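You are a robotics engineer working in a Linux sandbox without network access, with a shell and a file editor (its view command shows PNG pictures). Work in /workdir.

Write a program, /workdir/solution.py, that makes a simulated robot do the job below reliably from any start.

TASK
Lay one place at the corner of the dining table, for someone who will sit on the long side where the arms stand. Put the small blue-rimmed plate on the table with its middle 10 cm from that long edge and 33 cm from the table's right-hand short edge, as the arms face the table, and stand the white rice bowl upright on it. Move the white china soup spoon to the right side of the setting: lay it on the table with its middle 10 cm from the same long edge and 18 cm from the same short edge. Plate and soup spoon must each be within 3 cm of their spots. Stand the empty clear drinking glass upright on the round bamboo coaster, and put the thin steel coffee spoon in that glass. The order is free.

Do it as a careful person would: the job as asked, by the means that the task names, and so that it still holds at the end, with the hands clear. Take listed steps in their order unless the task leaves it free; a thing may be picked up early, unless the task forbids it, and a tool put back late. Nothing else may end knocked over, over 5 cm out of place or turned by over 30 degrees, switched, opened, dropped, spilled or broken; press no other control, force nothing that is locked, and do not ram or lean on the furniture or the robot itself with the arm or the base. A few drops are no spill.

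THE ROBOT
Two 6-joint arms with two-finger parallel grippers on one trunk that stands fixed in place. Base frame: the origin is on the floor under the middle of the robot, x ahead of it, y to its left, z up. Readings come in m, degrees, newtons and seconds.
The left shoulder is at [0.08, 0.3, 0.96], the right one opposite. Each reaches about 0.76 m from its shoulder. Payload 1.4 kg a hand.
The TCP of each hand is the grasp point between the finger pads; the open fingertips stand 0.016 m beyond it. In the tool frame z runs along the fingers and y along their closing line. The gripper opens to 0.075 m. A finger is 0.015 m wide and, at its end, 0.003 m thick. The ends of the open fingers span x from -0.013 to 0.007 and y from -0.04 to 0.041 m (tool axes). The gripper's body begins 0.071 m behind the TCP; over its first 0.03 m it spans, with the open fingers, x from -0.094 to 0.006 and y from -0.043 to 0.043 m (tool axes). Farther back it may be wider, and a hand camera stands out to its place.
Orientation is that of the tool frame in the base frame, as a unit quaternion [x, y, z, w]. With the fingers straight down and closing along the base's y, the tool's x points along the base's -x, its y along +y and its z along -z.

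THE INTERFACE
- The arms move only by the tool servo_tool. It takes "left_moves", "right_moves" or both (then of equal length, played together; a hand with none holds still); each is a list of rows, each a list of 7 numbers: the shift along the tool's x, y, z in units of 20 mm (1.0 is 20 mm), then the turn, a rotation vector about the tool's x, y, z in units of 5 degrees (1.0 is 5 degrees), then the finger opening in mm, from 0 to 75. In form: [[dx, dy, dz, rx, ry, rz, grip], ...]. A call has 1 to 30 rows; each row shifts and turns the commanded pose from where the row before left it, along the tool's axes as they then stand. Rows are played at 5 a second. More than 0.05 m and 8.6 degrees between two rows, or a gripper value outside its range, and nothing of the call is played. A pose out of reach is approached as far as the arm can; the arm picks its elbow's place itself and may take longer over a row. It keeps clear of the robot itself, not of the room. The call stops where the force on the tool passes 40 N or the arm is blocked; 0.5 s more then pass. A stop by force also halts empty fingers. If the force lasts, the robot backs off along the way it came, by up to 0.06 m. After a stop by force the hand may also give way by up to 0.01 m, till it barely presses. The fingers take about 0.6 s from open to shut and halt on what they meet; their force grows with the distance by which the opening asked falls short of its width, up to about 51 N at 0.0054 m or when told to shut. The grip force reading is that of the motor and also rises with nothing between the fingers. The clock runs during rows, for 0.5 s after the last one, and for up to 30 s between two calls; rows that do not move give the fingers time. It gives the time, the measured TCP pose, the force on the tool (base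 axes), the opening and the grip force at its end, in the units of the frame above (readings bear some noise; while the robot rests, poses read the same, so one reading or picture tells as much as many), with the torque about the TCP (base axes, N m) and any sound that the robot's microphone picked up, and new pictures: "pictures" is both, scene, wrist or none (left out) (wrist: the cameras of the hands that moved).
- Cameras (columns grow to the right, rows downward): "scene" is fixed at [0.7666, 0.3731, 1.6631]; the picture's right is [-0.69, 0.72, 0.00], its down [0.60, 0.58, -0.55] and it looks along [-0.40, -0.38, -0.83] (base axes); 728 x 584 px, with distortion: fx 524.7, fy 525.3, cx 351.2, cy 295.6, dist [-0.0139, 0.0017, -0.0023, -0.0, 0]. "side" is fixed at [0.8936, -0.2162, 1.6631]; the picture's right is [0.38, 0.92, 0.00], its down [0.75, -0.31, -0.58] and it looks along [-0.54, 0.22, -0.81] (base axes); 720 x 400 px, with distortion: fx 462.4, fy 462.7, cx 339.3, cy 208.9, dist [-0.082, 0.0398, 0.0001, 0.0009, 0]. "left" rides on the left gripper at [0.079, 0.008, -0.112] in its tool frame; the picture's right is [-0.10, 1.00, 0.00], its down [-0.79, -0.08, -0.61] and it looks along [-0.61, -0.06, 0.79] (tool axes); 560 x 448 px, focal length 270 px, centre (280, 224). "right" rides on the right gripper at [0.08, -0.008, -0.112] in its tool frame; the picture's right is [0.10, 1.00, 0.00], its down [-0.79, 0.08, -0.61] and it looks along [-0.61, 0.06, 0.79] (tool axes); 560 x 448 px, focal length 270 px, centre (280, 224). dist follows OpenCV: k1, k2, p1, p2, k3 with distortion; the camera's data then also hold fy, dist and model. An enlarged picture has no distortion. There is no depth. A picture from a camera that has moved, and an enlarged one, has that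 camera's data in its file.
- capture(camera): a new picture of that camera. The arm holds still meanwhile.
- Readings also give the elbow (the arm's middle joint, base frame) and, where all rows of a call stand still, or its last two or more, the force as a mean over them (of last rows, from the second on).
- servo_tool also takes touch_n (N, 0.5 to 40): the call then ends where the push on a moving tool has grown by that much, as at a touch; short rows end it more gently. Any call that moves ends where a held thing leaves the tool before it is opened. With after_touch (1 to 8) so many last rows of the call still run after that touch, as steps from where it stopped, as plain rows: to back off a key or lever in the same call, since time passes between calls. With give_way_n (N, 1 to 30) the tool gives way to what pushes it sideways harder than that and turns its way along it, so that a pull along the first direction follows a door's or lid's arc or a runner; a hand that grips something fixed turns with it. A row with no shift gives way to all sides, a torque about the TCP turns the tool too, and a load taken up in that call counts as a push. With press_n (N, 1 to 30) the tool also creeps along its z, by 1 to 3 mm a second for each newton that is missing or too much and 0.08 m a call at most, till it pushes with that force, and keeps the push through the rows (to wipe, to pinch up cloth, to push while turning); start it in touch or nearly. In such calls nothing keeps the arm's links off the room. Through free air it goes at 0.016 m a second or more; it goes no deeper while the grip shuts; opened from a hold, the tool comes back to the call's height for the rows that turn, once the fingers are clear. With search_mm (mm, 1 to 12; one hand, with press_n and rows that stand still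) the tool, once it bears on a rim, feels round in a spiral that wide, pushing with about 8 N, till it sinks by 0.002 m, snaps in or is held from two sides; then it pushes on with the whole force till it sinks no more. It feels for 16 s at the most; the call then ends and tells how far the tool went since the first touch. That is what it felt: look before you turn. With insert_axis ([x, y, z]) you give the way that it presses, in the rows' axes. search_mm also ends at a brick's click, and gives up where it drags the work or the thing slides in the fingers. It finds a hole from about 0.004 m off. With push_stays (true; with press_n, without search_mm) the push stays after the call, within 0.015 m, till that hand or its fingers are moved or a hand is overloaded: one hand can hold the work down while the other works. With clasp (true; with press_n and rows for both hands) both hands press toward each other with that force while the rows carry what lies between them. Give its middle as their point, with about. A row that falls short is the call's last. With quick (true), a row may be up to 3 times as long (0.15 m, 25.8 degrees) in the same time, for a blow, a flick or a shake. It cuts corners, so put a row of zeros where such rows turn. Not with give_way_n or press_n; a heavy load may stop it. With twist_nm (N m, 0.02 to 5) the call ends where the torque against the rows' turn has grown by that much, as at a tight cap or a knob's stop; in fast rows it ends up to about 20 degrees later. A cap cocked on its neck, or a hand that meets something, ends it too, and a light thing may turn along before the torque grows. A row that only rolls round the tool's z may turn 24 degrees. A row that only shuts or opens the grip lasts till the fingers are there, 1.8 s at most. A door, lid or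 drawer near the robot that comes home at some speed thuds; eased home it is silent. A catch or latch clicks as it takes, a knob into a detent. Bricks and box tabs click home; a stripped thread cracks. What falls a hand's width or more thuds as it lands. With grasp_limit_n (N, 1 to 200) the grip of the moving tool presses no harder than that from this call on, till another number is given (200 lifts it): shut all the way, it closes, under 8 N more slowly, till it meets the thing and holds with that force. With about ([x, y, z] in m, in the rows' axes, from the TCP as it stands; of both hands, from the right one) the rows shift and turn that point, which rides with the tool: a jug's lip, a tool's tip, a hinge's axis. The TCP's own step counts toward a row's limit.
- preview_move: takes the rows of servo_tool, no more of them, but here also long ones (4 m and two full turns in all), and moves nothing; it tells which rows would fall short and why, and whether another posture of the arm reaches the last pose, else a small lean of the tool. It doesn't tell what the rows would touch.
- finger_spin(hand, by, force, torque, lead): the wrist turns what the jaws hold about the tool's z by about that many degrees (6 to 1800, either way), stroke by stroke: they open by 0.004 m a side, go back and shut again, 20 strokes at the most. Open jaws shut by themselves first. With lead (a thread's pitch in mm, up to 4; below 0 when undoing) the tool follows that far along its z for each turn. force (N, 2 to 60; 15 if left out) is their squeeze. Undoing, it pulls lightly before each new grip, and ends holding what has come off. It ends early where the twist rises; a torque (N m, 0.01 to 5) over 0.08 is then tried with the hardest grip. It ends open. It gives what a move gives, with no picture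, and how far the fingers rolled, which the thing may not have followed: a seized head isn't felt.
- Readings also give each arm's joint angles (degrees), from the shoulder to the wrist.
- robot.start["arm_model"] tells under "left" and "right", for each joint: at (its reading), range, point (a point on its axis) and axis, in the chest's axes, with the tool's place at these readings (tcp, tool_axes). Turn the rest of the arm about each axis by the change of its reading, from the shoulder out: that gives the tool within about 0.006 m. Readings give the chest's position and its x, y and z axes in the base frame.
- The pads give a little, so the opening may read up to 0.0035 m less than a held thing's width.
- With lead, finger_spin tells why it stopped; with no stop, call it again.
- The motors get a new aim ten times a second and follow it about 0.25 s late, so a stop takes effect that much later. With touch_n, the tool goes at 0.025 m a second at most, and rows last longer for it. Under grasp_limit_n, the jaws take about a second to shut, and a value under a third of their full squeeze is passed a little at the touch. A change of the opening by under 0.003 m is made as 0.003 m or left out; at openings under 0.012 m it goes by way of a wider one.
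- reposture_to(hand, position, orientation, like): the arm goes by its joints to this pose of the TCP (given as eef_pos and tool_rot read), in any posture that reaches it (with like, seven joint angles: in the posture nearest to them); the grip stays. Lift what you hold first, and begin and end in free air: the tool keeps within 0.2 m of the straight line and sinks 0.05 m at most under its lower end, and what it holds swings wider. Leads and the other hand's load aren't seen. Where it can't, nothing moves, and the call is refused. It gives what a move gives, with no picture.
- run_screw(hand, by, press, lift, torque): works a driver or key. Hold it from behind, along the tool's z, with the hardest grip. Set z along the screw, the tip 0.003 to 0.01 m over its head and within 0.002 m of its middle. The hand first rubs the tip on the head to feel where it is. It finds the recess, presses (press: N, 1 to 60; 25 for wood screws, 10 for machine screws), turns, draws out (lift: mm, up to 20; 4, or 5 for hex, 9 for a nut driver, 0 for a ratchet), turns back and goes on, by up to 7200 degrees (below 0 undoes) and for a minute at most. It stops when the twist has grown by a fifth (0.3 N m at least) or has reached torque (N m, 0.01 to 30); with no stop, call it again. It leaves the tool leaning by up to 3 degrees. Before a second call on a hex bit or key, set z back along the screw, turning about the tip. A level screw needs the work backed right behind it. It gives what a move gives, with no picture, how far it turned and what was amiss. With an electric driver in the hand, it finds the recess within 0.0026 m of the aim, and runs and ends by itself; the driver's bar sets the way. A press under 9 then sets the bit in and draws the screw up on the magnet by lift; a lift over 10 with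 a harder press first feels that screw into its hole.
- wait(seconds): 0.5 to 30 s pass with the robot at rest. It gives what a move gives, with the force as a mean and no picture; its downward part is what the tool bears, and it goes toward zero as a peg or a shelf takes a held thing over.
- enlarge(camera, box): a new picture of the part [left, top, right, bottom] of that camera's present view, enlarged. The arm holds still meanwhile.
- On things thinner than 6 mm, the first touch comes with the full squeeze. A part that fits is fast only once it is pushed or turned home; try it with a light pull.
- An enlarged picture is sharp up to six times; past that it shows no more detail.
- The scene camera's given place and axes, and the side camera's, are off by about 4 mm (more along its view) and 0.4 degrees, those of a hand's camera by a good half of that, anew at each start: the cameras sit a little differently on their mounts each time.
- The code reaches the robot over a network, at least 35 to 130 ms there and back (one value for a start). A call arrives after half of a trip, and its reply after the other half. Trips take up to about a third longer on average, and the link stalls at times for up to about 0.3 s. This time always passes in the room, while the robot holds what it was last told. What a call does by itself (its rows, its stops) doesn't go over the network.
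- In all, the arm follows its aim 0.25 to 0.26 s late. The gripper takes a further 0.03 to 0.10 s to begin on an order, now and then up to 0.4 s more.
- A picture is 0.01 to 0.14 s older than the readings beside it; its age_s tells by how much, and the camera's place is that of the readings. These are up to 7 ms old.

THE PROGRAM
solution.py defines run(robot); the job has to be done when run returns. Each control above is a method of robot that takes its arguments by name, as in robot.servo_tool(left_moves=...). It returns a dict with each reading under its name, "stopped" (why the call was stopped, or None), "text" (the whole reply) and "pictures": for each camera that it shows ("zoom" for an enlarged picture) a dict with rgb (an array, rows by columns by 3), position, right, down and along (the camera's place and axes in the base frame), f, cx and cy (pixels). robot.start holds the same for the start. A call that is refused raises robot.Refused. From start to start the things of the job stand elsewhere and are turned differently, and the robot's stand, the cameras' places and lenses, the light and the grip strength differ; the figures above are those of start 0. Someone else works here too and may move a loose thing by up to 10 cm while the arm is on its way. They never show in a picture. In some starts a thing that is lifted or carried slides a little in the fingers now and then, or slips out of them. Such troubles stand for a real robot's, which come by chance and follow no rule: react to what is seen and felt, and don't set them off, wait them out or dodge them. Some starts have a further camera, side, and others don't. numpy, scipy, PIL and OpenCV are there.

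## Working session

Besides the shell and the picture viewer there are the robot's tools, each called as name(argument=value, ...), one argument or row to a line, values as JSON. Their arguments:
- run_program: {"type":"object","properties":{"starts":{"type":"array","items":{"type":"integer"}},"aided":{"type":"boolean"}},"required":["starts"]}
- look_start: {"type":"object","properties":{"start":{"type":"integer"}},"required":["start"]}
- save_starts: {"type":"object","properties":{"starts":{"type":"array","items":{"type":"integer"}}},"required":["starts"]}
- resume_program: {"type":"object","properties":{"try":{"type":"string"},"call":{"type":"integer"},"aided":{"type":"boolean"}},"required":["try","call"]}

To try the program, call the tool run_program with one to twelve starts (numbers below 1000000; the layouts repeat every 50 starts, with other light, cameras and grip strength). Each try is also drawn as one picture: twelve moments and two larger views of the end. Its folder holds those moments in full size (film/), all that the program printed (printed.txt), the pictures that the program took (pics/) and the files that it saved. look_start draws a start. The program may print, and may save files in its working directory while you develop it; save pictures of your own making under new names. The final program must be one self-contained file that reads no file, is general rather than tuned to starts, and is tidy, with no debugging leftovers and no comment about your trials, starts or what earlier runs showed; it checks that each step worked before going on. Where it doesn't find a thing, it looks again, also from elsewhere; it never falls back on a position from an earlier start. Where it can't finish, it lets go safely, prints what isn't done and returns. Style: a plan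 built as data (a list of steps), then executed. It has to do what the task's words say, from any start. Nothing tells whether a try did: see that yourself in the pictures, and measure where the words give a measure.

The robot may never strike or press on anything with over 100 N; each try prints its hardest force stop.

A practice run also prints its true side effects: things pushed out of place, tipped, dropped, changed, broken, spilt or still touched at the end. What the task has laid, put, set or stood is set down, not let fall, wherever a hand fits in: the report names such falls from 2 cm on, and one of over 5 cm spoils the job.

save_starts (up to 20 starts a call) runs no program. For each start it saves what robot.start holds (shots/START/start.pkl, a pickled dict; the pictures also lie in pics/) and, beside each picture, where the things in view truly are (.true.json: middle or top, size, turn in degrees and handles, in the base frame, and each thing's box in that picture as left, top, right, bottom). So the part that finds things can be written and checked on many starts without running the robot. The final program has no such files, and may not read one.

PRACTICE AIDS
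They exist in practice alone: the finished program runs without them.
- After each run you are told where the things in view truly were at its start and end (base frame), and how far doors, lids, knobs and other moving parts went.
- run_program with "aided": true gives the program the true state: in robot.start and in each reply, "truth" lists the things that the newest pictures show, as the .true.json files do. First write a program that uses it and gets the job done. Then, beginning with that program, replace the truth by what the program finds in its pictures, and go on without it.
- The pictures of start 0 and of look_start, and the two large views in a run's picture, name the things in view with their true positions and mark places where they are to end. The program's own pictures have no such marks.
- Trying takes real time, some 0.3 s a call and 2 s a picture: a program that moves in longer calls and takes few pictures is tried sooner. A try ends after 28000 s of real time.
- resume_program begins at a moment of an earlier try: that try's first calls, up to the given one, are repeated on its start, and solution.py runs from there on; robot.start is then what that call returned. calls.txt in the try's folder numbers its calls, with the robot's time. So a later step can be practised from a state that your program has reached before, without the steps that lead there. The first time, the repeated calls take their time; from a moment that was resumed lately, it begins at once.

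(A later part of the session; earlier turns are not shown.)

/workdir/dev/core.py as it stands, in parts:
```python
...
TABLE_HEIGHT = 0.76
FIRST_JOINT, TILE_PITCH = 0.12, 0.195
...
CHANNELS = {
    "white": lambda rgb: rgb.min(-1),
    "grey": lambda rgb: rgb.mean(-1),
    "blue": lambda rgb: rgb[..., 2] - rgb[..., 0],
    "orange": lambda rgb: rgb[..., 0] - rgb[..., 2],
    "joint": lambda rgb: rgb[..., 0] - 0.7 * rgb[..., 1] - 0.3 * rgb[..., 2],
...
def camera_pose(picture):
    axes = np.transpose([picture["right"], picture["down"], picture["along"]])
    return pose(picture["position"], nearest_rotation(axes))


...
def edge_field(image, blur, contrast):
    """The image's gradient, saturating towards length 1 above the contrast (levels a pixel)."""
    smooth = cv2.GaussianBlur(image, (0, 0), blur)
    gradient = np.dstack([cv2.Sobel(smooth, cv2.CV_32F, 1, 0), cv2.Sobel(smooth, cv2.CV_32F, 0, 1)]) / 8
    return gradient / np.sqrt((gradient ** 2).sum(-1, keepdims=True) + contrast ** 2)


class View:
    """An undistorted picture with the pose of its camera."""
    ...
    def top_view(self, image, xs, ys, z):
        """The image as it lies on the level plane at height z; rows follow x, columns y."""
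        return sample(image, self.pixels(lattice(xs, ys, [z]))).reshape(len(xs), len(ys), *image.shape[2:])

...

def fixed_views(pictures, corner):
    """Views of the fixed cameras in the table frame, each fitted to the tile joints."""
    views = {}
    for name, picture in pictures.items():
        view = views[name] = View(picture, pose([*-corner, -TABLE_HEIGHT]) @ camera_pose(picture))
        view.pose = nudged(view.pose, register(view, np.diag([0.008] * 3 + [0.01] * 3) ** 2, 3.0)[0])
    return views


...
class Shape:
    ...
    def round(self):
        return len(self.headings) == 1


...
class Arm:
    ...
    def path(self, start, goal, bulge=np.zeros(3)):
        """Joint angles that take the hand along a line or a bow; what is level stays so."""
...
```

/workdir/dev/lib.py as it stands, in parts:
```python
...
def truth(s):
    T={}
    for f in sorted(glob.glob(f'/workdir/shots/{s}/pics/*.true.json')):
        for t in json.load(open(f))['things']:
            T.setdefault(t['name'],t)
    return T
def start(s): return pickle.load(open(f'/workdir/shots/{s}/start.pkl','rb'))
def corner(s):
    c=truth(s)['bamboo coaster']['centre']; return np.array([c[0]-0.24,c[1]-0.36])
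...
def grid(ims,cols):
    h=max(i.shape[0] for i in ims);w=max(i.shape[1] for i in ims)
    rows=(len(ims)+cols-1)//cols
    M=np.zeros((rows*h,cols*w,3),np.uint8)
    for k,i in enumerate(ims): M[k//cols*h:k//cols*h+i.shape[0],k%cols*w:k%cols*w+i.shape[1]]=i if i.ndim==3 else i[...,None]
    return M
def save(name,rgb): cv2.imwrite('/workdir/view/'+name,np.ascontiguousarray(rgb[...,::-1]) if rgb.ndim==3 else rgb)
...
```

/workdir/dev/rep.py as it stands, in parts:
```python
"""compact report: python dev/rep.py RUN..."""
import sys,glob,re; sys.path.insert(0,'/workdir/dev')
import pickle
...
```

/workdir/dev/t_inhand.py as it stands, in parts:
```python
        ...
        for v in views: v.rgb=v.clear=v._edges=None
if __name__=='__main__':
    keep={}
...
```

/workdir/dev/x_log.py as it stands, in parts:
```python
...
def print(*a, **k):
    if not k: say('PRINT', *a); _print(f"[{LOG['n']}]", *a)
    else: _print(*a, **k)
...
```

View /workdir/view/g.png

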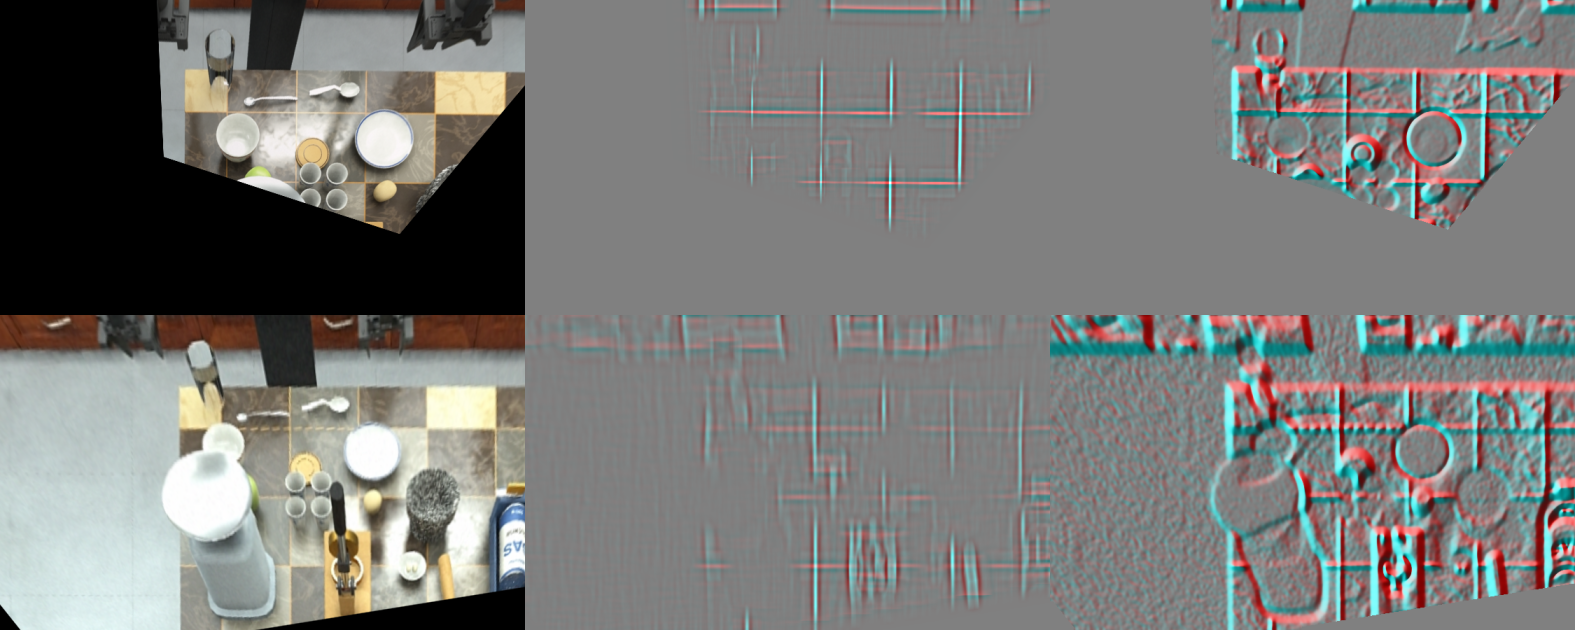

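save_starts(
  starts=[3000,3001,3002,3003,3004,3005,3006,3007,3008,3009,3010,3011,3012,3013,3014,3015,3016,3017,3018,3019],
)

```text
shots/3000: start.pkl, pics/000_scene.true.json, pics/000_right.true.json, pics/000_left.true.json, pics/000_side.true.json
shots/3001: start.pkl, pics/000_scene.true.json, pics/000_right.true.json, pics/000_left.true.json, pics/000_side.true.json
shots/3002: start.pkl, pics/000_scene.true.json, pics/000_right.true.json, pics/000_left.true.json, pics/000_side.true.json
shots/3003: start.pkl, pics/000_scene.true.json, pics/000_right.true.json, pics/000_left.true.json, pics/000_side.true.json
shots/3004: start.pkl, pics/000_scene.true.json, pics/000_right.true.json, pics/000_left.true.json, pics/000_side.true.json
shots/3005: start.pkl, pics/000_scene.true.json, pics/000_right.true.json, pics/000_left.true.json, pics/000_side.true.json
shots/3006: start.pkl, pics/000_scene.true.json, pics/000_right.true.json, pics/000_left.true.json, pics/000_side.true.json
shots/3007: start.pkl, pics/000_scene.true.json, pics/000_right.true.json, pics/000_left.true.json, pics/000_side.true.json
shots/3008: start.pkl, pics/000_scene.true.json, pics/000_right.true.json, pics/000_left.true.json, pics/000_side.true.json
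shots/3009: start.pkl, pics/000_scene.true.json, pics/000_right.true.json, pics/000_left.true.json, pics/000_side.true.json
shots/3010: start.pkl, pics/000_scene.true.json, pics/000_right.true.json, pics/000_left.true.json, pics/000_side.true.json
shots/3011: start.pkl, pics/000_scene.true.json, pics/000_right.true.json, pics/000_left.true.json, pics/000_side.true.json
shots/3012: start.pkl, pics/000_scene.true.json, pics/000_right.true.json, pics/000_left.true.json, pics/000_side.true.json
shots/3013: start.pkl, pics/000_scene.true.json, pics/000_right.true.json, pics/000_left.true.json, pics/000_side.true.json
shots/3014: start.pkl, pics/000_scene.true.json, pics/000_right.true.json, pics/000_left.true.json, pics/000_side.true.json
shots/3015: start.pkl, pics/000_scene.true.json, pics/000_right.true.json, pics/000_left.true.json, pics/000_side.true.json
shots/3016: start.pkl, pics/000_scene.true.json, pics/000_right.true.json, pics/000_left.true.json, pics/000_side.true.json
shots/3017: start.pkl, pics/000_scene.true.json, pics/000_right.true.json, pics/000_left.true.json, pics/000_side.true.json
shots/3018: start.pkl, pics/000_scene.true.json, pics/000_right.true.json, pics/000_left.true.json, pics/000_side.true.json
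shots/3019: start.pkl, pics/000_scene.true.json, pics/000_right.true.json, pics/000_left.true.json, pics/000_side.true.json
```

save_starts(
  starts=[3020,3021,3022,3023,3024,3025,3026,3027,3028,3029,3030,3031,3032,3033,3034,3035,3036,3037,3038,3039],
)

```text
shots/3020: start.pkl, pics/000_scene.true.json, pics/000_right.true.json, pics/000_left.true.json, pics/000_side.true.json
shots/3021: start.pkl, pics/000_scene.true.json, pics/000_right.true.json, pics/000_left.true.json, pics/000_side.true.json
shots/3022: start.pkl, pics/000_scene.true.json, pics/000_right.true.json, pics/000_left.true.json, pics/000_side.true.json
shots/3023: start.pkl, pics/000_scene.true.json, pics/000_right.true.json, pics/000_left.true.json, pics/000_side.true.json
shots/3024: start.pkl, pics/000_scene.true.json, pics/000_right.true.json, pics/000_left.true.json, pics/000_side.true.json
shots/3025: start.pkl, pics/000_scene.true.json, pics/000_right.true.json, pics/000_left.true.json, pics/000_side.true.json
shots/3026: start.pkl, pics/000_scene.true.json, pics/000_right.true.json, pics/000_left.true.json, pics/000_side.true.json
shots/3027: start.pkl, pics/000_scene.true.json, pics/000_right.true.json, pics/000_left.true.json, pics/000_side.true.json
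shots/3028: start.pkl, pics/000_scene.true.json, pics/000_right.true.json, pics/000_left.true.json, pics/000_side.true.json
shots/3029: start.pkl, pics/000_scene.true.json, pics/000_right.true.json, pics/000_left.true.json, pics/000_side.true.json
shots/3030: start.pkl, pics/000_scene.true.json, pics/000_right.true.json, pics/000_left.true.json, pics/000_side.true.json
shots/3031: start.pkl, pics/000_scene.true.json, pics/000_right.true.json, pics/000_left.true.json, pics/000_side.true.json
shots/3032: start.pkl, pics/000_scene.true.json, pics/000_right.true.json, pics/000_left.true.json, pics/000_side.true.json
shots/3033: start.pkl, pics/000_scene.true.json, pics/000_right.true.json, pics/000_left.true.json, pics/000_side.true.json
shots/3034: start.pkl, pics/000_scene.true.json, pics/000_right.true.json, pics/000_left.true.json, pics/000_side.true.json
shots/3035: start.pkl, pics/000_scene.true.json, pics/000_right.true.json, pics/000_left.true.json, pics/000_side.true.json
shots/3036: start.pkl, pics/000_scene.true.json, pics/000_right.true.json, pics/000_left.true.json, pics/000_side.true.json
shots/3037: start.pkl, pics/000_scene.true.json, pics/000_right.true.json, pics/000_left.true.json, pics/000_side.true.json
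shots/3038: start.pkl, pics/000_scene.true.json, pics/000_right.true.json, pics/000_left.true.json, pics/000_side.true.json
shots/3039: start.pkl, pics/000_scene.true.json, pics/000_right.true.json, pics/000_left.true.json, pics/000_side.true.json
```

save_starts(
  starts=[2017,2023,4002,4003,4004,4005,4006,4007,4008,4009,4010,4011,4012,4013,4014,4015,4016,4017,4018,4019],
)

```text
shots/2017: start.pkl, pics/000_scene.true.json, pics/000_right.true.json, pics/000_left.true.json, pics/000_side.true.json
shots/2023: start.pkl, pics/000_scene.true.json, pics/000_right.true.json, pics/000_left.true.json, pics/000_side.true.json
shots/4002: start.pkl, pics/000_scene.true.json, pics/000_right.true.json, pics/000_left.true.json, pics/000_side.true.json
shots/4003: start.pkl, pics/000_scene.true.json, pics/000_right.true.json, pics/000_left.true.json, pics/000_side.true.json
shots/4004: start.pkl, pics/000_scene.true.json, pics/000_right.true.json, pics/000_left.true.json, pics/000_side.true.json
shots/4005: start.pkl, pics/000_scene.true.json, pics/000_right.true.json, pics/000_left.true.json, pics/000_side.true.json
shots/4006: start.pkl, pics/000_scene.true.json, pics/000_right.true.json, pics/000_left.true.json, pics/000_side.true.json
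shots/4007: start.pkl, pics/000_scene.true.json, pics/000_right.true.json, pics/000_left.true.json, pics/000_side.true.json
shots/4008: start.pkl, pics/000_scene.true.json, pics/000_right.true.json, pics/000_left.true.json, pics/000_side.true.json
shots/4009: start.pkl, pics/000_scene.true.json, pics/000_right.true.json, pics/000_left.true.json, pics/000_side.true.json
shots/4010: start.pkl, pics/000_scene.true.json, pics/000_right.true.json, pics/000_left.true.json, pics/000_side.true.json
shots/4011: start.pkl, pics/000_scene.true.json, pics/000_right.true.json, pics/000_left.true.json, pics/000_side.true.json
shots/4012: start.pkl, pics/000_scene.true.json, pics/000_right.true.json, pics/000_left.true.json, pics/000_side.true.json
shots/4013: start.pkl, pics/000_scene.true.json, pics/000_right.true.json, pics/000_left.true.json, pics/000_side.true.json
shots/4014: start.pkl, pics/000_scene.true.json, pics/000_right.true.json, pics/000_left.true.json, pics/000_side.true.json
shots/4015: start.pkl, pics/000_scene.true.json, pics/000_right.true.json, pics/000_left.true.json, pics/000_side.true.json
shots/4016: start.pkl, pics/000_scene.true.json, pics/000_right.true.json, pics/000_left.true.json, pics/000_side.true.json
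shots/4017: start.pkl, pics/000_scene.true.json, pics/000_right.true.json, pics/000_left.true.json, pics/000_side.true.json
shots/4018: start.pkl, pics/000_scene.true.json, pics/000_right.true.json, pics/000_left.true.json, pics/000_side.true.json
shots/4019: start.pkl, pics/000_scene.true.json, pics/000_right.true.json, pics/000_left.true.json, pics/000_side.true.json
```

save_starts(
  starts=[4020,4021,4022,4023,4024,4025,4026,4027,4028,4029,4030,4031,4032,4033,4034,4035,4036,4037,4038,4039],
)

```text
shots/4020: start.pkl, pics/000_scene.true.json, pics/000_right.true.json, pics/000_left.true.json, pics/000_side.true.json
shots/4021: start.pkl, pics/000_scene.true.json, pics/000_right.true.json, pics/000_left.true.json, pics/000_side.true.json
shots/4022: start.pkl, pics/000_scene.true.json, pics/000_right.true.json, pics/000_left.true.json, pics/000_side.true.json
shots/4023: start.pkl, pics/000_scene.true.json, pics/000_right.true.json, pics/000_left.true.json, pics/000_side.true.json
shots/4024: start.pkl, pics/000_scene.true.json, pics/000_right.true.json, pics/000_left.true.json, pics/000_side.true.json
shots/4025: start.pkl, pics/000_scene.true.json, pics/000_right.true.json, pics/000_left.true.json, pics/000_side.true.json
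shots/4026: start.pkl, pics/000_scene.true.json, pics/000_right.true.json, pics/000_left.true.json, pics/000_side.true.json
shots/4027: start.pkl, pics/000_scene.true.json, pics/000_right.true.json, pics/000_left.true.json, pics/000_side.true.json
shots/4028: start.pkl, pics/000_scene.true.json, pics/000_right.true.json, pics/000_left.true.json, pics/000_side.true.json
shots/4029: start.pkl, pics/000_scene.true.json, pics/000_right.true.json, pics/000_left.true.json, pics/000_side.true.json
shots/4030: start.pkl, pics/000_scene.true.json, pics/000_right.true.json, pics/000_left.true.json, pics/000_side.true.json
shots/4031: start.pkl, pics/000_scene.true.json, pics/000_right.true.json, pics/000_left.true.json, pics/000_side.true.json
shots/4032: start.pkl, pics/000_scene.true.json, pics/000_right.true.json, pics/000_left.true.json, pics/000_side.true.json
shots/4033: start.pkl, pics/000_scene.true.json, pics/000_right.true.json, pics/000_left.true.json, pics/000_side.true.json
shots/4034: start.pkl, pics/000_scene.true.json, pics/000_right.true.json, pics/000_left.true.json, pics/000_side.true.json
shots/4035: start.pkl, pics/000_scene.true.json, pics/000_right.true.json, pics/000_left.true.json, pics/000_side.true.json
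shots/4036: start.pkl, pics/000_scene.true.json, pics/000_right.true.json, pics/000_left.true.json, pics/000_side.true.json
shots/4037: start.pkl, pics/000_scene.true.json, pics/000_right.true.json, pics/000_left.true.json, pics/000_side.true.json
shots/4038: start.pkl, pics/000_scene.true.json, pics/000_right.true.json, pics/000_left.true.json, pics/000_side.true.json
shots/4039: start.pkl, pics/000_scene.true.json, pics/000_right.true.json, pics/000_left.true.json, pics/000_side.true.json
```

```bash
cd /workdir && cat > dev/t_corner.py <<'EOF'
import sys,time,os,pickle; sys.path.insert(0,'/workdir/dev')
import lib
from core import *
np.set_printoptions(precision=2,suppress=True,linewidth=200)
step = 0.002
xs, ys = np.arange(0.1, 1.0, step), np.arange(-0.8, 0.7, step)
def maps(view):
    joints, borders = np.zeros((2, len(xs), len(ys)),np.float32), np.zeros((2, len(xs), len(ys)),np.float32)
    seen = cv2.erode(np.floor(view.top_view(view.clear, xs, ys, TABLE_HEIGHT) + 0.01), np.ones((9, 9)))
    ridge = np.clip(view.top_view(view.joints, xs, ys, TABLE_HEIGHT) / 25, 0, 1)
    warmth = edge_field(view.top_view(CHANNELS["orange"](view.rgb), xs, ys, TABLE_HEIGHT), 2, 2)
    for axis, along in enumerate([(41, 1), (1, 41)]):
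        line = cv2.blur(ridge * seen, along)
        joints[axis] += line - cv2.blur(line, (15, 15))
        borders[axis] += warmth[..., 1 - axis] * seen
    return np.array([joints,borders])
def beyond(image, axis, reach):
    size = (int(reach / step), 1) if axis else (1, int(reach / step))
    return cv2.blur(image, size, anchor=(0, 0), borderType=cv2.BORDER_CONSTANT)
def old(joints,borders):
    score = 0
    for axis, reach in enumerate([0.7, 0.3]):
        lines = cv2.GaussianBlur(beyond(joints[axis], 1 - axis, reach), (0, 0), 1.5)
        score = score + beyond(borders[axis], 1 - axis, reach)
        for k in range(-1, 2 + axis):
            offset = round((FIRST_JOINT + k * TILE_PITCH) / step)
            score = score + np.roll(lines, -offset, axis) * (1 if k >= 0 else -1)
    return score
def onward(image,axis):
    return np.flip(np.cumsum(np.flip(image,axis),axis),axis)*step
def new(joints,borders,wb=1,blur=1.5):
    score = 0
    for axis in range(2):
        lines = cv2.GaussianBlur(onward(joints[axis], 1 - axis), (0, 0), blur)
        lines = np.concatenate([lines,0*lines],axis)
        score = score + wb*cv2.GaussianBlur(onward(borders[axis], 1 - axis),(0,0),blur)
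        for k in range(-1, 6):
            offset = round((FIRST_JOINT + k * TILE_PITCH) / step)
            score = score + np.roll(lines, -offset, axis)[:len(xs),:len(ys)] * (1 if k >= 0 else -1)
    return score
def margin(score,c):
    s=score[:len(xs)//2,:len(ys)//2]
    near=(np.abs(xs[:len(xs)//2,None]-c[0])<.02)&(np.abs(ys[None,:len(ys)//2]-c[1])<.02)
    i,j=np.unravel_index(np.where(near,-9,s).argmax(),s.shape); a,b=np.unravel_index(np.where(near,s,-9).argmax(),s.shape)
    return s[near].max()-s[~near].max(), s[near].max(),xs[i]-c[0],ys[j]-c[1],xs[a]-c[0],ys[b]-c[1]
if __name__=='__main__':
    S=sorted(int(s) for s in os.listdir('/workdir/shots')); R={}
    for s in S:
        d=lib.start(s); c=lib.corner(s)
        M={k:maps(View(p,camera_pose(p))) for k,p in d['pictures'].items() if k in('scene','side')}
        M['both']=M['scene']+M['side']
        for k in M:
            for n,f in [('old',old),('new',new),('new2',lambda j,b:new(j,b,2))]:
                R.setdefault((n,k),[]).append((s,*margin(f(*M[k]),c)))
    for k,r in sorted(R.items()):
        r=np.array(r); o=np.argsort(r[:,1])
        print(k,'median',np.median(r[:,1]).round(2),'top',np.median(r[:,2]).round(2),'err',np.abs(r[:,5:]).max(0)*1e3,' | '.join(f'{int(a[0])} {a[1]:.2f} ({a[3]*1e3:.0f},{a[4]*1e3:.0f})' for a in r[o[:5]]))
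EOF
time python dev/t_corner.py
```

```text
('new', 'both') median 0.52 top 3.11 err [16. 14.] 20060 0.18 (4,-194) | 38 0.20 (0,-190) | 3000 0.22 (-8,-22) | 3015 0.22 (-8,-196) | 4010 0.22 (-2,-190)
('new', 'scene') median 0.28 top 1.82 err [16. 18.] 21 -0.08 (-2,-374) | 3000 -0.01 (-6,-402) | 4034 0.04 (-2,-194) | 4012 0.05 (-2,-376) | 39 0.06 (4,-208)
('new', 'side') median 0.29 top 1.82 err [10. 10.] 20060 -0.08 (0,-194) | 15 -0.00 (-2,-194) | 3004 0.00 (4,-386) | 3038 0.00 (2,-200) | 3012 0.01 (-4,-196)
('new2', 'both') median 1.05 top 4.97 err [16. 14.] 3000 0.20 (-8,-22) | 4024 0.32 (20,0) | 20060 0.39 (6,-194) | 251 0.40 (-2,20) | 4010 0.49 (-2,-190)
('new2', 'scene') median 0.58 top 2.77 err [16. 20.] 21 -0.05 (-2,-374) | 3000 0.03 (-6,-22) | 4036 0.12 (-8,-200) | 4034 0.12 (-2,-194) | 39 0.13 (6,-208)
('new2', 'side') median 0.59 top 2.85 err [ 8. 10.] 20060 -0.14 (0,-194) | 3038 -0.01 (2,-200) | 15 -0.00 (-2,-194) | 3012 0.01 (-4,-196) | 3004 0.04 (4,-386)
('old', 'both') median 0.9 top 4.32 err [12. 14.] 2021 -0.09 (-6,188) | 15 0.02 (-2,306) | 4015 0.07 (-2,308) | 70565 0.14 (0,200) | 3000 0.18 (-6,298)
('old', 'scene') median 0.53 top 2.61 err [16. 18.] 4036 -0.34 (-8,190) | 21 0.02 (-2,212) | 3036 0.04 (2,180) | 3032 0.11 (0,190) | 251 0.11 (14,20)
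('old', 'side') median 0.41 top 2.28 err [ 8. 10.] 70565 -0.31 (2,302) | 20060 -0.29 (0,198) | 15 -0.24 (-2,310) | 3038 -0.22 (2,190) | 3004 -0.14 (4,312)
real	0m27.232s
user	0m50.198s
sys	0m2.375s
```

```bash
cd /workdir && cat > /tmp/v.py <<'EOF'
import sys; sys.path.insert(0,'/workdir/dev')
from t_corner import *
ims=[]
for s in [21,3000,4034,4036,20060,15]:
    d=lib.start(s)
    for k in ('scene','side','right'):
        p=d['pictures'][k]; v=View(p,camera_pose(p))
        im=v.top_view(v.rgb,xs[:350],ys[:500],.76).astype(np.uint8).copy()
        c=lib.corner(s); cv2.circle(im,(int((c[1]-ys[0])/step),int((c[0]-xs[0])/step)),4,(255,0,0),1)
        cv2.putText(im,f'{s} {k}',(5,15),0,.5,(255,255,0))
        ims.append(im)
lib.save('g.png',cv2.resize(lib.grid(ims,6),None,fx=.6,fy=.6,interpolation=cv2.INTER_AREA))
EOF
python /tmp/v.py
```

```text
(no output)
```

View /workdir/view/g.png

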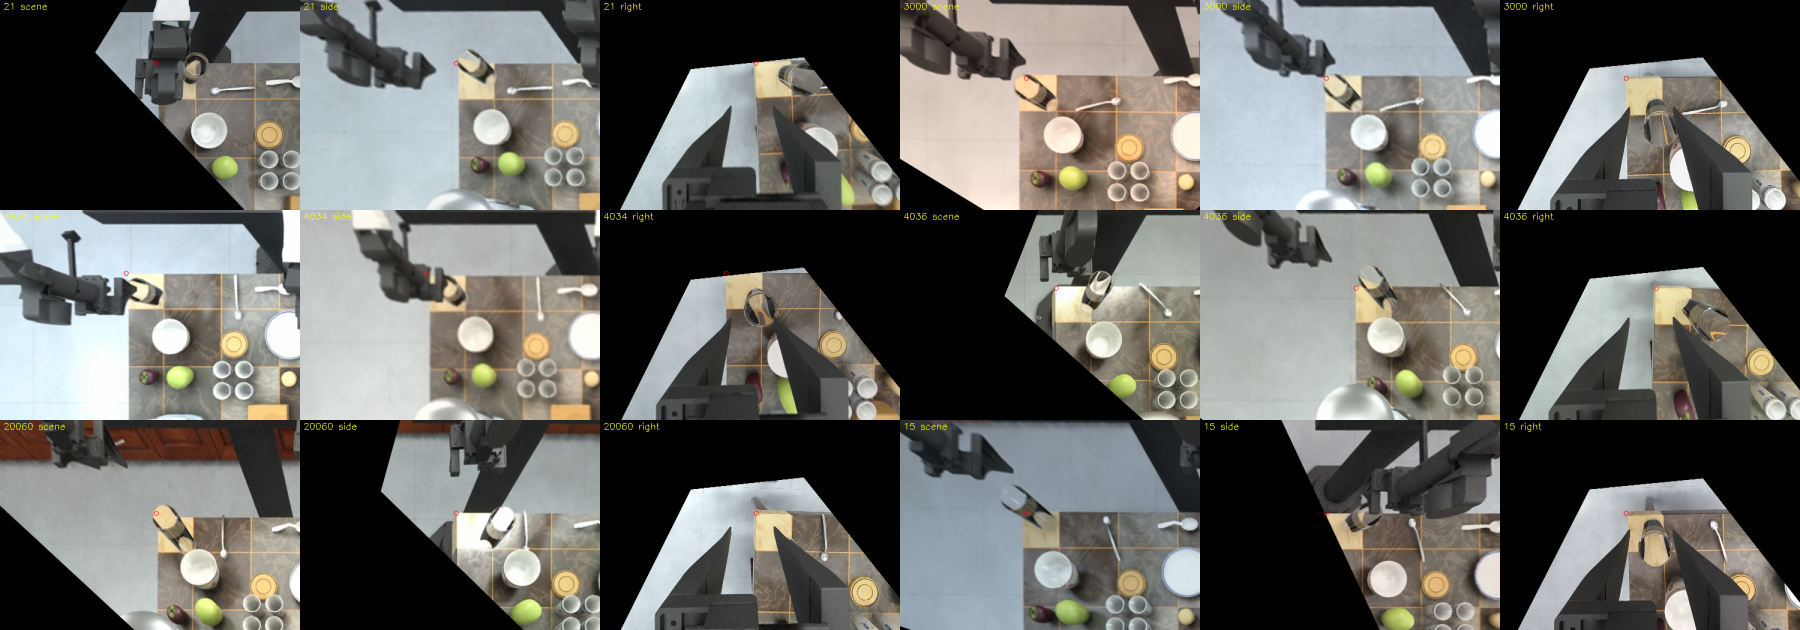

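```bash
cd /workdir && cat > /tmp/t2.py <<'EOF'
import sys; sys.path.insert(0,'/workdir/dev')
from t_corner import *
def maps2(view,blur,contrast):
    out=np.zeros((2,len(xs),len(ys)),np.float32)
    seen = cv2.erode(np.floor(view.top_view(view.clear, xs, ys, TABLE_HEIGHT) + 0.01), np.ones((4*blur+1,)*2))
    warmth = edge_field(view.top_view(CHANNELS["orange"](view.rgb), xs, ys, TABLE_HEIGHT), blur, contrast)
    return np.array([warmth[...,1]*seen,warmth[...,0]*seen])
S=sorted(int(s) for s in os.listdir('/workdir/shots')); R={}
for s in S:
    d=lib.start(s); c=lib.corner(s)
    V={k:View(p,camera_pose(p)) for k,p in d['pictures'].items()}
    J={k:maps(V[k])[0] for k in ('scene','side')}
    for blur,con in [(3,3),(5,2),(5,4)]:
        B={k:maps2(V[k],blur,con) for k in V}
        for ks in (['scene'],['side'],['scene','side']):
            for wb,wh in [(1,2),(2,2),(2,4)]:
                R.setdefault(('+'.join(ks),blur,con,wb,wh),[]).append((s,*margin(new(sum(J[k] for k in ks),wb*sum(B[k] for k in ks)+wh*(B['left']+B['right'])),c)))
for k,r in sorted(R.items()):
    r=np.array(r); o=np.argsort(r[:,1])
    print(k,'med',np.median(r[:,1]).round(2),'top',np.median(r[:,2]).round(2),'err',np.abs(r[:,5:]).max(0)*1e3,' | '.join(f'{int(a[0])} {a[1]:.2f} ({a[3]*1e3:.0f},{a[4]*1e3:.0f})' for a in r[o[:3]]))
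EOF
sed -i 's/<\.02)/<.04)/g' dev/t_corner.py; time python /tmp/t2.py
```

```text
('scene', 3, 3, 1, 2) med 0.56 top 2.69 err [14. 14.] 3000 -0.06 (-6,-402) | 21 -0.04 (104,12) | 39 0.07 (2,-208)
('scene', 3, 3, 2, 2) med 0.83 top 3.49 err [14. 18.] 21 -0.06 (106,12) | 3000 0.03 (-6,-402) | 39 0.14 (4,-208)
('scene', 3, 3, 2, 4) med 1.12 top 4.56 err [16. 14.] 21 -0.61 (104,12) | 4026 -0.05 (106,-2) | 26 0.07 (108,0)
('scene', 5, 2, 1, 2) med 0.62 top 2.9 err [14. 16.] 3000 0.13 (-6,-402) | 21 0.16 (100,12) | 39 0.19 (2,-208)
('scene', 5, 2, 2, 2) med 0.9 top 3.73 err [14. 16.] 21 0.14 (102,12) | 3000 0.19 (-6,-402) | 39 0.23 (4,-208)
('scene', 5, 2, 2, 4) med 1.2 top 5.0 err [12. 16.] 21 -0.25 (100,12) | 4026 0.30 (100,-2) | 17 0.36 (-6,-292)
('scene', 5, 4, 1, 2) med 0.45 top 2.29 err [14. 16.] 4022 0.01 (-8,-380) | 3000 0.05 (-6,-402) | 39 0.12 (2,-208)
('scene', 5, 4, 2, 2) med 0.65 top 2.88 err [14. 16.] 3000 0.09 (-6,-402) | 4022 0.12 (-8,-380) | 21 0.16 (-2,-374)
('scene', 5, 4, 2, 4) med 0.91 top 3.76 err [14. 14.] 21 0.10 (100,12) | 3000 0.25 (-6,-402) | 39 0.27 (2,-208)
('scene+side', 3, 3, 1, 2) med 0.83 top 3.97 err [12. 14.] 3019 0.41 (2,-186) | 15 0.44 (-2,-196) | 14 0.44 (-4,-192)
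('scene+side', 3, 3, 2, 2) med 1.29 top 5.5 err [12. 14.] 3015 0.67 (-8,-196) | 15 0.71 (-2,-196) | 14 0.73 (-2,-192)
('scene+side', 3, 3, 2, 4) med 1.64 top 6.61 err [12. 10.] 3014 0.63 (0,-232) | 21 0.67 (104,8) | 4026 0.80 (106,-2)
('scene+side', 5, 2, 1, 2) med 0.89 top 4.22 err [10. 14.] 14 0.44 (-4,-192) | 3014 0.52 (0,-232) | 3013 0.53 (0,-190)
('scene+side', 5, 2, 2, 2) med 1.36 top 5.88 err [12. 14.] 14 0.71 (-4,-192) | 3013 0.79 (0,-190) | 12001 0.81 (0,-196)
('scene+side', 5, 2, 2, 4) med 1.73 top 7.16 err [ 8. 14.] 3014 0.75 (0,-232) | 14 0.89 (-4,-192) | 12001 1.10 (0,-196)
('scene+side', 5, 4, 1, 2) med 0.64 top 3.34 err [12. 14.] 4022 0.33 (-6,-382) | 14 0.35 (-4,-192) | 3013 0.36 (0,-384)
('scene+side', 5, 4, 2, 2) med 0.98 top 4.49 err [12. 14.] 3013 0.51 (0,-384) | 14 0.54 (-4,-192) | 3015 0.55 (-8,-196)
('scene+side', 5, 4, 2, 4) med 1.31 top 5.48 err [12. 14.] 14 0.70 (-4,-192) | 3014 0.73 (0,-232) | 3013 0.76 (0,-190)
('side', 3, 3, 1, 2) med 0.59 top 2.79 err [ 8. 10.] 70565 0.10 (0,-204) | 4015 0.11 (-2,-200) | 3019 0.19 (0,-186)
('side', 3, 3, 2, 2) med 0.84 top 3.65 err [ 8. 10.] 4023 0.08 (112,-4) | 70565 0.12 (0,-204) | 4015 0.16 (-2,-200)
('side', 3, 3, 2, 4) med 1.14 top 4.85 err [ 8. 14.] 4023 -0.27 (114,-4) | 2023 -0.09 (108,0) | 3021 0.02 (106,4)
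('side', 5, 2, 1, 2) med 0.62 top 2.97 err [ 8. 10.] 4015 0.20 (-2,-200) | 14 0.23 (-2,-190) | 70565 0.26 (0,-204)
('side', 5, 2, 2, 2) med 0.89 top 3.89 err [ 8. 10.] 4015 0.22 (-2,-200) | 4023 0.25 (108,-4) | 70565 0.27 (0,-204)
('side', 5, 2, 2, 4) med 1.19 top 5.23 err [ 8. 18.] 4023 -0.09 (108,-4) | 2023 0.31 (102,0) | 4035 0.37 (-4,-222)
('side', 5, 4, 1, 2) med 0.46 top 2.35 err [ 8. 10.] 4015 0.16 (-2,-200) | 70565 0.16 (0,-204) | 14 0.20 (-2,-190)
('side', 5, 4, 2, 2) med 0.65 top 2.99 err [ 8. 10.] 70565 0.17 (0,-204) | 4015 0.18 (-2,-200) | 14 0.25 (-2,-190)
('side', 5, 4, 2, 4) med 0.91 top 3.98 err [ 8. 10.] 4023 0.29 (108,-4) | 4015 0.31 (-2,-200) | 70565 0.33 (0,-204)
real	1m58.065s
user	3m36.368s
sys	0m10.425s
```

```bash
cd /workdir && cat > /tmp/t2.py <<'EOF'
import sys; sys.path.insert(0,'/workdir/dev')
from t_corner import *
def maps2(view,blur,contrast):
    seen = cv2.erode(np.floor(view.top_view(view.clear, xs, ys, TABLE_HEIGHT) + 0.01), np.ones((4*blur+1,)*2))
    warmth = edge_field(view.top_view(CHANNELS["orange"](view.rgb), xs, ys, TABLE_HEIGHT), blur, contrast)
    return np.array([warmth[...,1]*seen,warmth[...,0]*seen])
def sc(joints,borders,reaches,ks):
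    score = 0
    for axis, reach in enumerate([0.7, 0.3]):
        lines = cv2.GaussianBlur(beyond(joints[axis], 1 - axis, reach), (0, 0), 1.5)
        score = score + beyond(borders[axis], 1 - axis, reaches[axis])
        for k in range(-1, ks[axis]):
            offset = round((FIRST_JOINT + k * TILE_PITCH) / step)
            score = score + np.roll(lines, -offset, axis) * (1 if k >= 0 else -1)
    return score
S=sorted(int(s) for s in os.listdir('/workdir/shots')); R={}
for s in S:
    d=lib.start(s); c=lib.corner(s)
    V={k:View(p,camera_pose(p)) for k,p in d['pictures'].items()}
    J={k:maps(V[k])[0] for k in ('scene','side')}
    for blur,con in [(5,2),(6,3)]:
        B={k:maps2(V[k],blur,con) for k in V}
        for ks in (['scene'],['side'],['scene','side']):
            for wb,wh,re,kk in [(1,1,(.7,.3),(2,3)),(1,2,(.7,.3),(2,4)),(1,2,(.3,.2),(2,4)),(1,1,(.2,.12),(2,4)),(1,2,(.2,.12),(2,4)),(1.5,3,(.3,.12),(2,4))]:
                R.setdefault(('+'.join(ks),blur,con,wb,wh,re,kk),[]).append((s,*margin(sc(sum(J[k] for k in ks),wb*sum(B[k] for k in ks)+wh*(B['left']+B['right']),re,kk),c)))
for k,r in sorted(R.items()):
    r=np.array(r); o=np.argsort(r[:,1])
    print(*k,'med',np.median(r[:,1]).round(2),'top',np.median(r[:,2]).round(1),'err',np.abs(r[:,5:]).max(0)*1e3,'|'.join(f'{int(a[0])} {a[1]:.2f} ({a[3]*1e3:.0f},{a[4]*1e3:.0f})' for a in r[o[:2]]))
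EOF
time python /tmp/t2.py
```

```text
scene 5 2 1 1 (0.2, 0.12) (2, 4) med 1.65 top 4.3 err [14. 14.] 21 -0.25 (-2,98)|26 -0.10 (66,0)
scene 5 2 1 1 (0.7, 0.3) (2, 3) med 1.15 top 3.4 err [16. 14.] 21 0.31 (102,12)|4030 0.40 (116,-4)
scene 5 2 1 2 (0.2, 0.12) (2, 4) med 2.36 top 5.9 err [34. 14.] 21 0.01 (96,12)|2021 0.05 (40,8)
scene 5 2 1 2 (0.3, 0.2) (2, 4) med 2.05 top 5.3 err [16. 14.] 21 0.17 (98,12)|30 0.32 (118,-6)
scene 5 2 1 2 (0.7, 0.3) (2, 4) med 1.67 top 4.7 err [14. 14.] 21 -0.14 (102,12)|30 0.14 (118,-8)
scene 5 2 1.5 3 (0.3, 0.12) (2, 4) med 2.91 top 7.8 err [30. 14.] 21 0.04 (102,108)|3026 0.20 (40,10)
scene 6 3 1 1 (0.2, 0.12) (2, 4) med 1.54 top 3.9 err [14. 14.] 26 -0.07 (64,0)|21 -0.05 (-2,214)
scene 6 3 1 1 (0.7, 0.3) (2, 3) med 0.94 top 2.9 err [16. 16.] 4036 0.32 (-8,190)|21 0.37 (-2,212)
scene 6 3 1 2 (0.2, 0.12) (2, 4) med 2.17 top 5.2 err [36. 14.] 26 0.06 (58,0)|4026 0.09 (40,-2)
scene 6 3 1 2 (0.3, 0.2) (2, 4) med 1.85 top 4.5 err [14. 14.] 21 0.36 (-2,100)|2021 0.47 (40,10)
scene 6 3 1 2 (0.7, 0.3) (2, 4) med 1.44 top 4.0 err [14. 14.] 21 0.27 (98,12)|2021 0.45 (96,12)
scene 6 3 1.5 3 (0.3, 0.12) (2, 4) med 2.67 top 6.8 err [34. 14.] 4026 0.13 (40,-2)|26 0.14 (40,2)
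scene+side 5 2 1 1 (0.2, 0.12) (2, 4) med 2.21 top 6.2 err [12. 14.] 3016 0.61 (68,4)|26 0.87 (74,0)
scene+side 5 2 1 1 (0.7, 0.3) (2, 3) med 1.62 top 5.0 err [12. 12.] 3014 0.41 (0,296)|3018 0.50 (-8,298)
scene+side 5 2 1 2 (0.2, 0.12) (2, 4) med 3.06 top 7.8 err [18. 14.] 3016 0.39 (66,4)|3021 0.61 (58,-2)
scene+side 5 2 1 2 (0.3, 0.2) (2, 4) med 2.71 top 7.1 err [10. 14.] 30 0.61 (116,-4)|4023 0.74 (108,-8)
scene+side 5 2 1 2 (0.7, 0.3) (2, 4) med 2.23 top 6.4 err [10. 14.] 3014 0.36 (0,296)|30 0.55 (116,-4)
scene+side 5 2 1.5 3 (0.3, 0.12) (2, 4) med 3.9 top 10.2 err [20. 14.] 3034 0.50 (98,0)|4034 0.55 (106,4)
scene+side 6 3 1 1 (0.2, 0.12) (2, 4) med 2.1 top 5.5 err [10. 14.] 3016 0.75 (68,4)|26 0.82 (72,0)
scene+side 6 3 1 1 (0.7, 0.3) (2, 3) med 1.39 top 4.3 err [12. 14.] 70565 0.52 (0,304)|4015 0.53 (-2,306)
scene+side 6 3 1 2 (0.2, 0.12) (2, 4) med 2.86 top 6.9 err [10. 14.] 3016 0.59 (66,4)|26 0.63 (40,0)
scene+side 6 3 1 2 (0.3, 0.2) (2, 4) med 2.43 top 6.1 err [10. 14.] 30 0.97 (114,-4)|4023 1.00 (40,-8)
scene+side 6 3 1 2 (0.7, 0.3) (2, 4) med 1.96 top 5.4 err [10. 14.] 3014 0.77 (0,296)|30 0.82 (114,-4)
scene+side 6 3 1.5 3 (0.3, 0.12) (2, 4) med 3.57 top 8.9 err [10. 14.] 26 0.77 (40,0)|4023 0.78 (40,-8)
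side 5 2 1 1 (0.2, 0.12) (2, 4) med 1.5 top 4.0 err [38. 16.] 4023 -0.41 (108,-4)|3016 -0.26 (66,2)
side 5 2 1 1 (0.7, 0.3) (2, 3) med 0.99 top 3.2 err [ 8. 10.] 70565 0.06 (2,298)|30 0.09 (114,-2)
side 5 2 1 2 (0.2, 0.12) (2, 4) med 2.24 top 5.7 err [38. 14.] 3021 -0.33 (58,2)|30 -0.21 (166,0)
side 5 2 1 2 (0.3, 0.2) (2, 4) med 1.78 top 5.0 err [30. 10.] 4023 -0.31 (112,-4)|30 -0.29 (118,0)
side 5 2 1 2 (0.7, 0.3) (2, 4) med 1.45 top 4.5 err [ 8. 10.] 30 -0.19 (116,0)|4023 -0.14 (110,-4)
side 5 2 1.5 3 (0.3, 0.12) (2, 4) med 2.76 top 7.5 err [38. 14.] 4023 -0.59 (112,-4)|3021 -0.31 (58,2)
side 6 3 1 1 (0.2, 0.12) (2, 4) med 1.41 top 3.6 err [38. 10.] 4023 -0.17 (106,-4)|3016 -0.13 (66,2)
side 6 3 1 1 (0.7, 0.3) (2, 3) med 0.89 top 2.7 err [ 8. 10.] 70565 0.13 (2,184)|30 0.24 (114,0)
side 6 3 1 2 (0.2, 0.12) (2, 4) med 2.11 top 5.0 err [38. 10.] 3021 -0.17 (58,2)|3016 -0.11 (64,2)
side 6 3 1 2 (0.3, 0.2) (2, 4) med 1.71 top 4.3 err [28. 10.] 4023 0.01 (108,-4)|2023 0.10 (40,2)
side 6 3 1 2 (0.7, 0.3) (2, 4) med 1.33 top 3.8 err [ 8. 10.] 30 0.13 (114,0)|4023 0.21 (108,-4)
side 6 3 1.5 3 (0.3, 0.12) (2, 4) med 2.63 top 6.6 err [38. 14.] 3021 -0.13 (54,0)|3016 -0.02 (64,2)
real	1m22.304s
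user	2m33.042s
sys	0m7.486s
```

```bash
cd /workdir && cat parts/5_hand.py parts/6_arm.py
```

```text
# ---------------------------------------------------------------------------------------------
# The hand's shape, in the tool frame
# ---------------------------------------------------------------------------------------------

FULLY_OPEN = 0.075
FINGERTIP = 0.016
# Cross-sections of a finger: (z, x of its slanted back, thickness). Its front is at x = 0.005.
FINGER = np.array([(FINGERTIP, -0.004, 0.003), (0.004, -0.016, 0.005), (-0.013, -0.029, 0.009),
                   (-0.035, -0.047, 0.018), (-0.057, -0.090, 0.024), (-0.068, -0.090, 0.025)])
FINGER_FRONT = 0.005
BODY = lattice(np.linspace(-0.094, 0.006, 5), np.linspace(-0.043, 0.043, 5), [-0.071, -0.101])
# An open fingertip as the hand's camera sees it.
FINGER_OUTLINE = polyline([(-0.033, 0, -0.019), (-0.016, 0, 0.004), (-0.004, 0, 0.0145), (0.005, 0.0017, 0.0153),
                           (0.005, 0.0035, 0.0113), (0.005, 0.009, -0.013), (0.005, 0.0185, -0.035)],
                          0.002) + [0, FULLY_OPEN / 2, 0]
FINGERS = Shape([Stroke(FINGER_OUTLINE[::-1], "grey"), Stroke(FINGER_OUTLINE * [1, -1, 1], "grey")], 0, None)


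def finger_points(opening):
    """Points along the edges of the two fingers."""
    edges = [polyline([(x, y, z) for x, y, z in np.broadcast(back, side, FINGER[:, 0])], 0.012)
             for back in (FINGER_FRONT, FINGER[:, 1]) for side in (0, FINGER[:, 2])]
    finger = np.vstack(edges) + [0, opening / 2, 0]
    return finger, finger * [1, -1, 1]


def balls(points, radius):
    return np.c_[points, np.broadcast_to(radius, len(points))]


def hand_balls(opening, camera):
    """Balls (x, y, z, radius) that outline the fingers, the body, the wrist and the camera."""
    return np.vstack([
        balls(np.vstack([*finger_points(opening), BODY]), 0),
        balls(lattice([-0.044], [0], np.arange(-0.12, -0.23, -0.025)), 0.036),
        balls(polyline([(0, 0, camera[2]), camera], 0.015), 0.008),
        balls([camera], 0.02)])


def fit_mount(view):
    """The camera's true place on the hand, from a view of the open fingers in the tool frame."""
    shifts = lattice(*[np.arange(-4, 5)] * 3) * [1, 1, 2] @ view.pose[:3, :3].T
    fingers = best_fit(FINGERS, [view], pose(), lambda at, step: shifted(at, shifts * step), (0.0012, 0.0005, 0.0002))
    return inverse(fingers) @ view.pose


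# ---------------------------------------------------------------------------------------------
# Moving an arm, and learning from its camera where the hand truly is
# ---------------------------------------------------------------------------------------------

FRICTION = np.radians([0.32, 0.67, 0.45, 0.36, 0.35, 0.33])    # how far a joint stays behind its aim
BACKLASH = np.radians([0.09, 0.04, 0.03, 0.02, 0.05, 0.03])    # the part of that which no reading shows
STIFFNESS = np.array([80, 80, 80, 10, 10, 10])                 # N m a radian
# Likely size of an arm's errors: joint offsets, place and turn of its base and of its camera.
ERROR_SIZES = np.r_[np.radians([1, 1, 1, 2.5, 2.5, 2.5]), [0.008] * 3, [0.012] * 3, [0.0007] * 3, [0.005] * 3]
UNEXPLAINED = np.diag([0.0008] * 3 + [0.002] * 3) ** 2
SLOW, STEADY, BRISK = 0.008, 0.018, 0.03                       # metres a row
ROWS_A_CALL = 30


@dataclass
class Load:
    """What a hand is at: the thing, the grip's number, the hand's pose in the thing's frame, where
    the thing came from, how much of its weight the hand bears and how often it was to be put aside."""
    name: str
    grip: int
    hand: np.ndarray
    origin: np.ndarray
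    weight: float = 0.0
    attempts: int = 0


class Arm:
    """Takes and gives true poses of the hand in the table frame."""

    def __init__(self, robot, side, to_table):
        start = robot.start
        self.robot, self.side, self.to_table = robot, side, to_table
        chest = to_table @ pose(start["chest position"], np.transpose(start["chest axes"]))
        self.linkage = Linkage(start["arm_model"][side], chest)
        self.base = self.linkage.points[0]
        self.opening, self.load = FULLY_OPEN, None
        self.lead, self.sag = np.zeros(6), np.zeros(6)
        self.note(start)
        self.aim = self.angles

        picture = start["pictures"][side]
        self.mount = fit_mount(View(picture, inverse(self.linkage.tool(self.angles)) @ to_table @ camera_pose(picture)))
        self.errors, self.doubt = np.zeros(len(ERROR_SIZES)), np.diag(ERROR_SIZES ** 2)
        # The readings have the fingertips' place nearly right, however far off their direction is.
        slopes = self.slopes(self.hand_at)[:3]
        self.doubt -= self.doubt @ slopes.T @ inverse(slopes @ self.doubt @ slopes.T + 0.008 ** 2 * np.eye(3)) \
            @ slopes @ self.doubt

    def note(self, reply):
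        tool = pose(reply[f"{self.side}_eef_pos"], Rotation.from_quat(reply[f"{self.side}_tool_rot"]).as_matrix())
        self.angles = self.linkage.solve(self.to_table @ tool) - BACKLASH * self.lead / FRICTION
        self.width = reply[f"{self.side}_gripper_width"]

    def footing(self, errors):
        return nudged(pose(self.base), errors[..., 6:12]) @ pose(-self.base)

    def hand_at(self, angles, errors=None):
        errors = self.errors if errors is None else errors
        return self.footing(errors) @ self.linkage.tool(angles + errors[..., :6])

    def camera_at(self, angles, errors):
        return self.hand_at(angles, errors) @ nudged(pose(), errors[..., 12:]) @ self.mount

    def slopes(self, pose_at):
        """How the pose changes with each of the errors."""
        trials = self.errors + 1e-5 * np.eye(len(self.errors))
        return difference(pose_at(self.angles, self.errors), pose_at(self.angles, trials)).T / 1e-5

    @property
    def hand(self):
        return self.hand_at(self.angles)

    def angles_for(self, hands):
        return self.linkage.solve(inverse(self.footing(self.errors)) @ hands) - self.errors[:6]

    def margin(self, hands):
        return self.linkage.margin(self.angles_for(hands))

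    def balls(self, opening):
        return hand_balls(opening, self.mount[:3, 3])

    def look(self):
        """A view from the hand. Its fit to the tile joints corrects the arm's errors (a Kalman step)."""
        picture = self.robot.capture(camera=self.side)["pictures"][self.side]
        view = View(picture, self.camera_at(self.angles, self.errors))
        for part in (*finger_points(self.width), BODY):
            view.hide(place(self.hand, part))
        slopes = self.slopes(self.camera_at)
        spread = slopes @ self.doubt @ slopes.T + UNEXPLAINED
        change, remaining, fitting = register(view, spread, 0.6)
        if fitting >= 20:
            gain = self.doubt @ slopes.T @ inverse(spread)
            self.errors = self.errors + gain @ change
            self.doubt = self.doubt - gain @ (spread - remaining) @ gain.T
            view.pose = nudged(view.pose, change)
        return view

    def levers(self, angles):
        centre = place(inverse(self.load.hand), SHAPES[self.load.name].level / 2 * UP[None])[0]
        return self.linkage.levers(angles, centre)

    def droop(self, angles):
        """How far the weight in the hand pulls each joint from its aim."""
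        return self.load.weight * self.levers(angles) / STIFFNESS if self.load else np.zeros(6)

    def send(self, rows, **options):
        reply = self.robot.servo_tool(**{f"{self.side}_moves": rows.tolist()}, **options)
        self.note(reply)
        if reply["stopped"]:
            self.aim, self.lead, self.sag = self.angles, np.zeros(6), np.zeros(6)
            raise Trouble(reply["stopped"])
        if any("out of reach" in key for key in reply):
            self.aim = self.angles + self.lead + self.sag - self.droop(self.angles)
            raise Trouble(f"the {self.side} arm has fallen short")

    def play(self, aims, pace):
        """Moves the aim through the joint angles, easing in and out."""
        aims = np.vstack([self.aim, aims])
        tools = self.linkage.tool(aims)
        changes = difference(tools[:-1], tools[1:])
        effort = np.r_[0, np.cumsum(np.maximum(length(changes[:, :3]), 0.25 * length(changes[:, 3:])) / pace + 1e-9)]
        count = int(np.ceil(effort[-1])) + 2
        speeds = np.minimum(np.minimum(np.arange(count), np.arange(count)[::-1]) + 1, 3)
        marks = np.r_[0, np.cumsum(speeds)] / speeds.sum() * effort[-1]
        tools = self.linkage.tool(np.transpose([np.interp(marks, effort, joint) for joint in aims.T]))
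        steps = difference(pose(), inverse(tools[:-1]) @ tools[1:])
        rows = np.c_[steps[:, :3] / 0.02, np.degrees(steps[:, 3:]) / 5, np.full(count, 1000 * self.opening)]
        for first in range(0, count, ROWS_A_CALL):
            self.send(rows[first:first + ROWS_A_CALL])
        self.aim = aims[-1]

    def follow(self, path, pace):
        """Takes the arm along the joint angles, aiming each joint ahead by its friction."""
        leads = []
        for change in np.diff(path, axis=0, prepend=self.angles[None]):
            self.lead = np.clip(self.lead + 20 * change, -FRICTION, FRICTION)
            leads.append(self.lead)
        self.play(path + leads + self.sag - self.droop(path), pace)

    def path(self, start, goal, bulge=np.zeros(3)):
        """Joint angles that take the hand along a line or a bow; what is level stays so."""
        ends = self.angles_for(np.array([start, goal]))
        change = difference(start, goal)
        count = int((length(change[:3]) + 2 * length(bulge)) / 0.009 + np.abs(ends[1] - ends[0]).max() / 0.06) + 2
        phase = np.linspace(0, np.pi, count + 1)[:, None]
        share = (1 - np.cos(phase)) / 2
        axes = self.hand_at(ends[0] + share * (ends[1] - ends[0]))[:, :3, :3]
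        if start[2, :3] @ goal[2, :3] > np.cos(np.radians(12)):
            upward = unit(start[2, :3] + share * (goal - start)[2, :3])
            axes = rotation(np.cross(turned(axes, upward), UP)) @ axes
        return self.angles_for(pose(start[:3, 3] + share * change[:3] + np.sin(phase) * bulge, axes))

    def go(self, goal, pace=SLOW):
        path = self.path(self.hand, goal)
        if self.linkage.margin(path[-1]) < 0:
            raise Trouble(f"the {self.side} arm does not reach")
        self.follow(path[1:], pace)

    def settle(self, goal, within=0.0025):
        """Brings the hand to the goal in free air, making up for what still holds it off."""
        for _ in range(3):
            miss = difference(self.hand, goal)
            if length(miss[:3]) < within and length(miss[3:]) < np.radians(1.5):
                return
            lag = self.aim - self.angles - self.lead - self.sag + self.droop(self.angles)
            self.sag = self.sag + 0.6 * lag
            self.go(goal)

    def press(self, depth):
        """Aims the load lower, the way that the soft joints give, so that it is not dragged along
        what it stands on. Tells how far it has sunk."""
        before, levers = self.angles, self.levers(self.angles)
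        give = levers / STIFFNESS
        self.follow((before + depth * give / (levers @ give))[None], SLOW)
        return levers @ (self.angles - before)

    def relax(self):
        """Stops pushing, and carrying weight, without moving."""
        self.lead, self.sag = np.zeros(6), np.zeros(6)
        self.play(self.angles, SLOW)

    def grip(self, opening, **options):
        self.opening = opening
        self.send(np.array([[0] * 6 + [1000 * opening]] * 2, float), **options)
```

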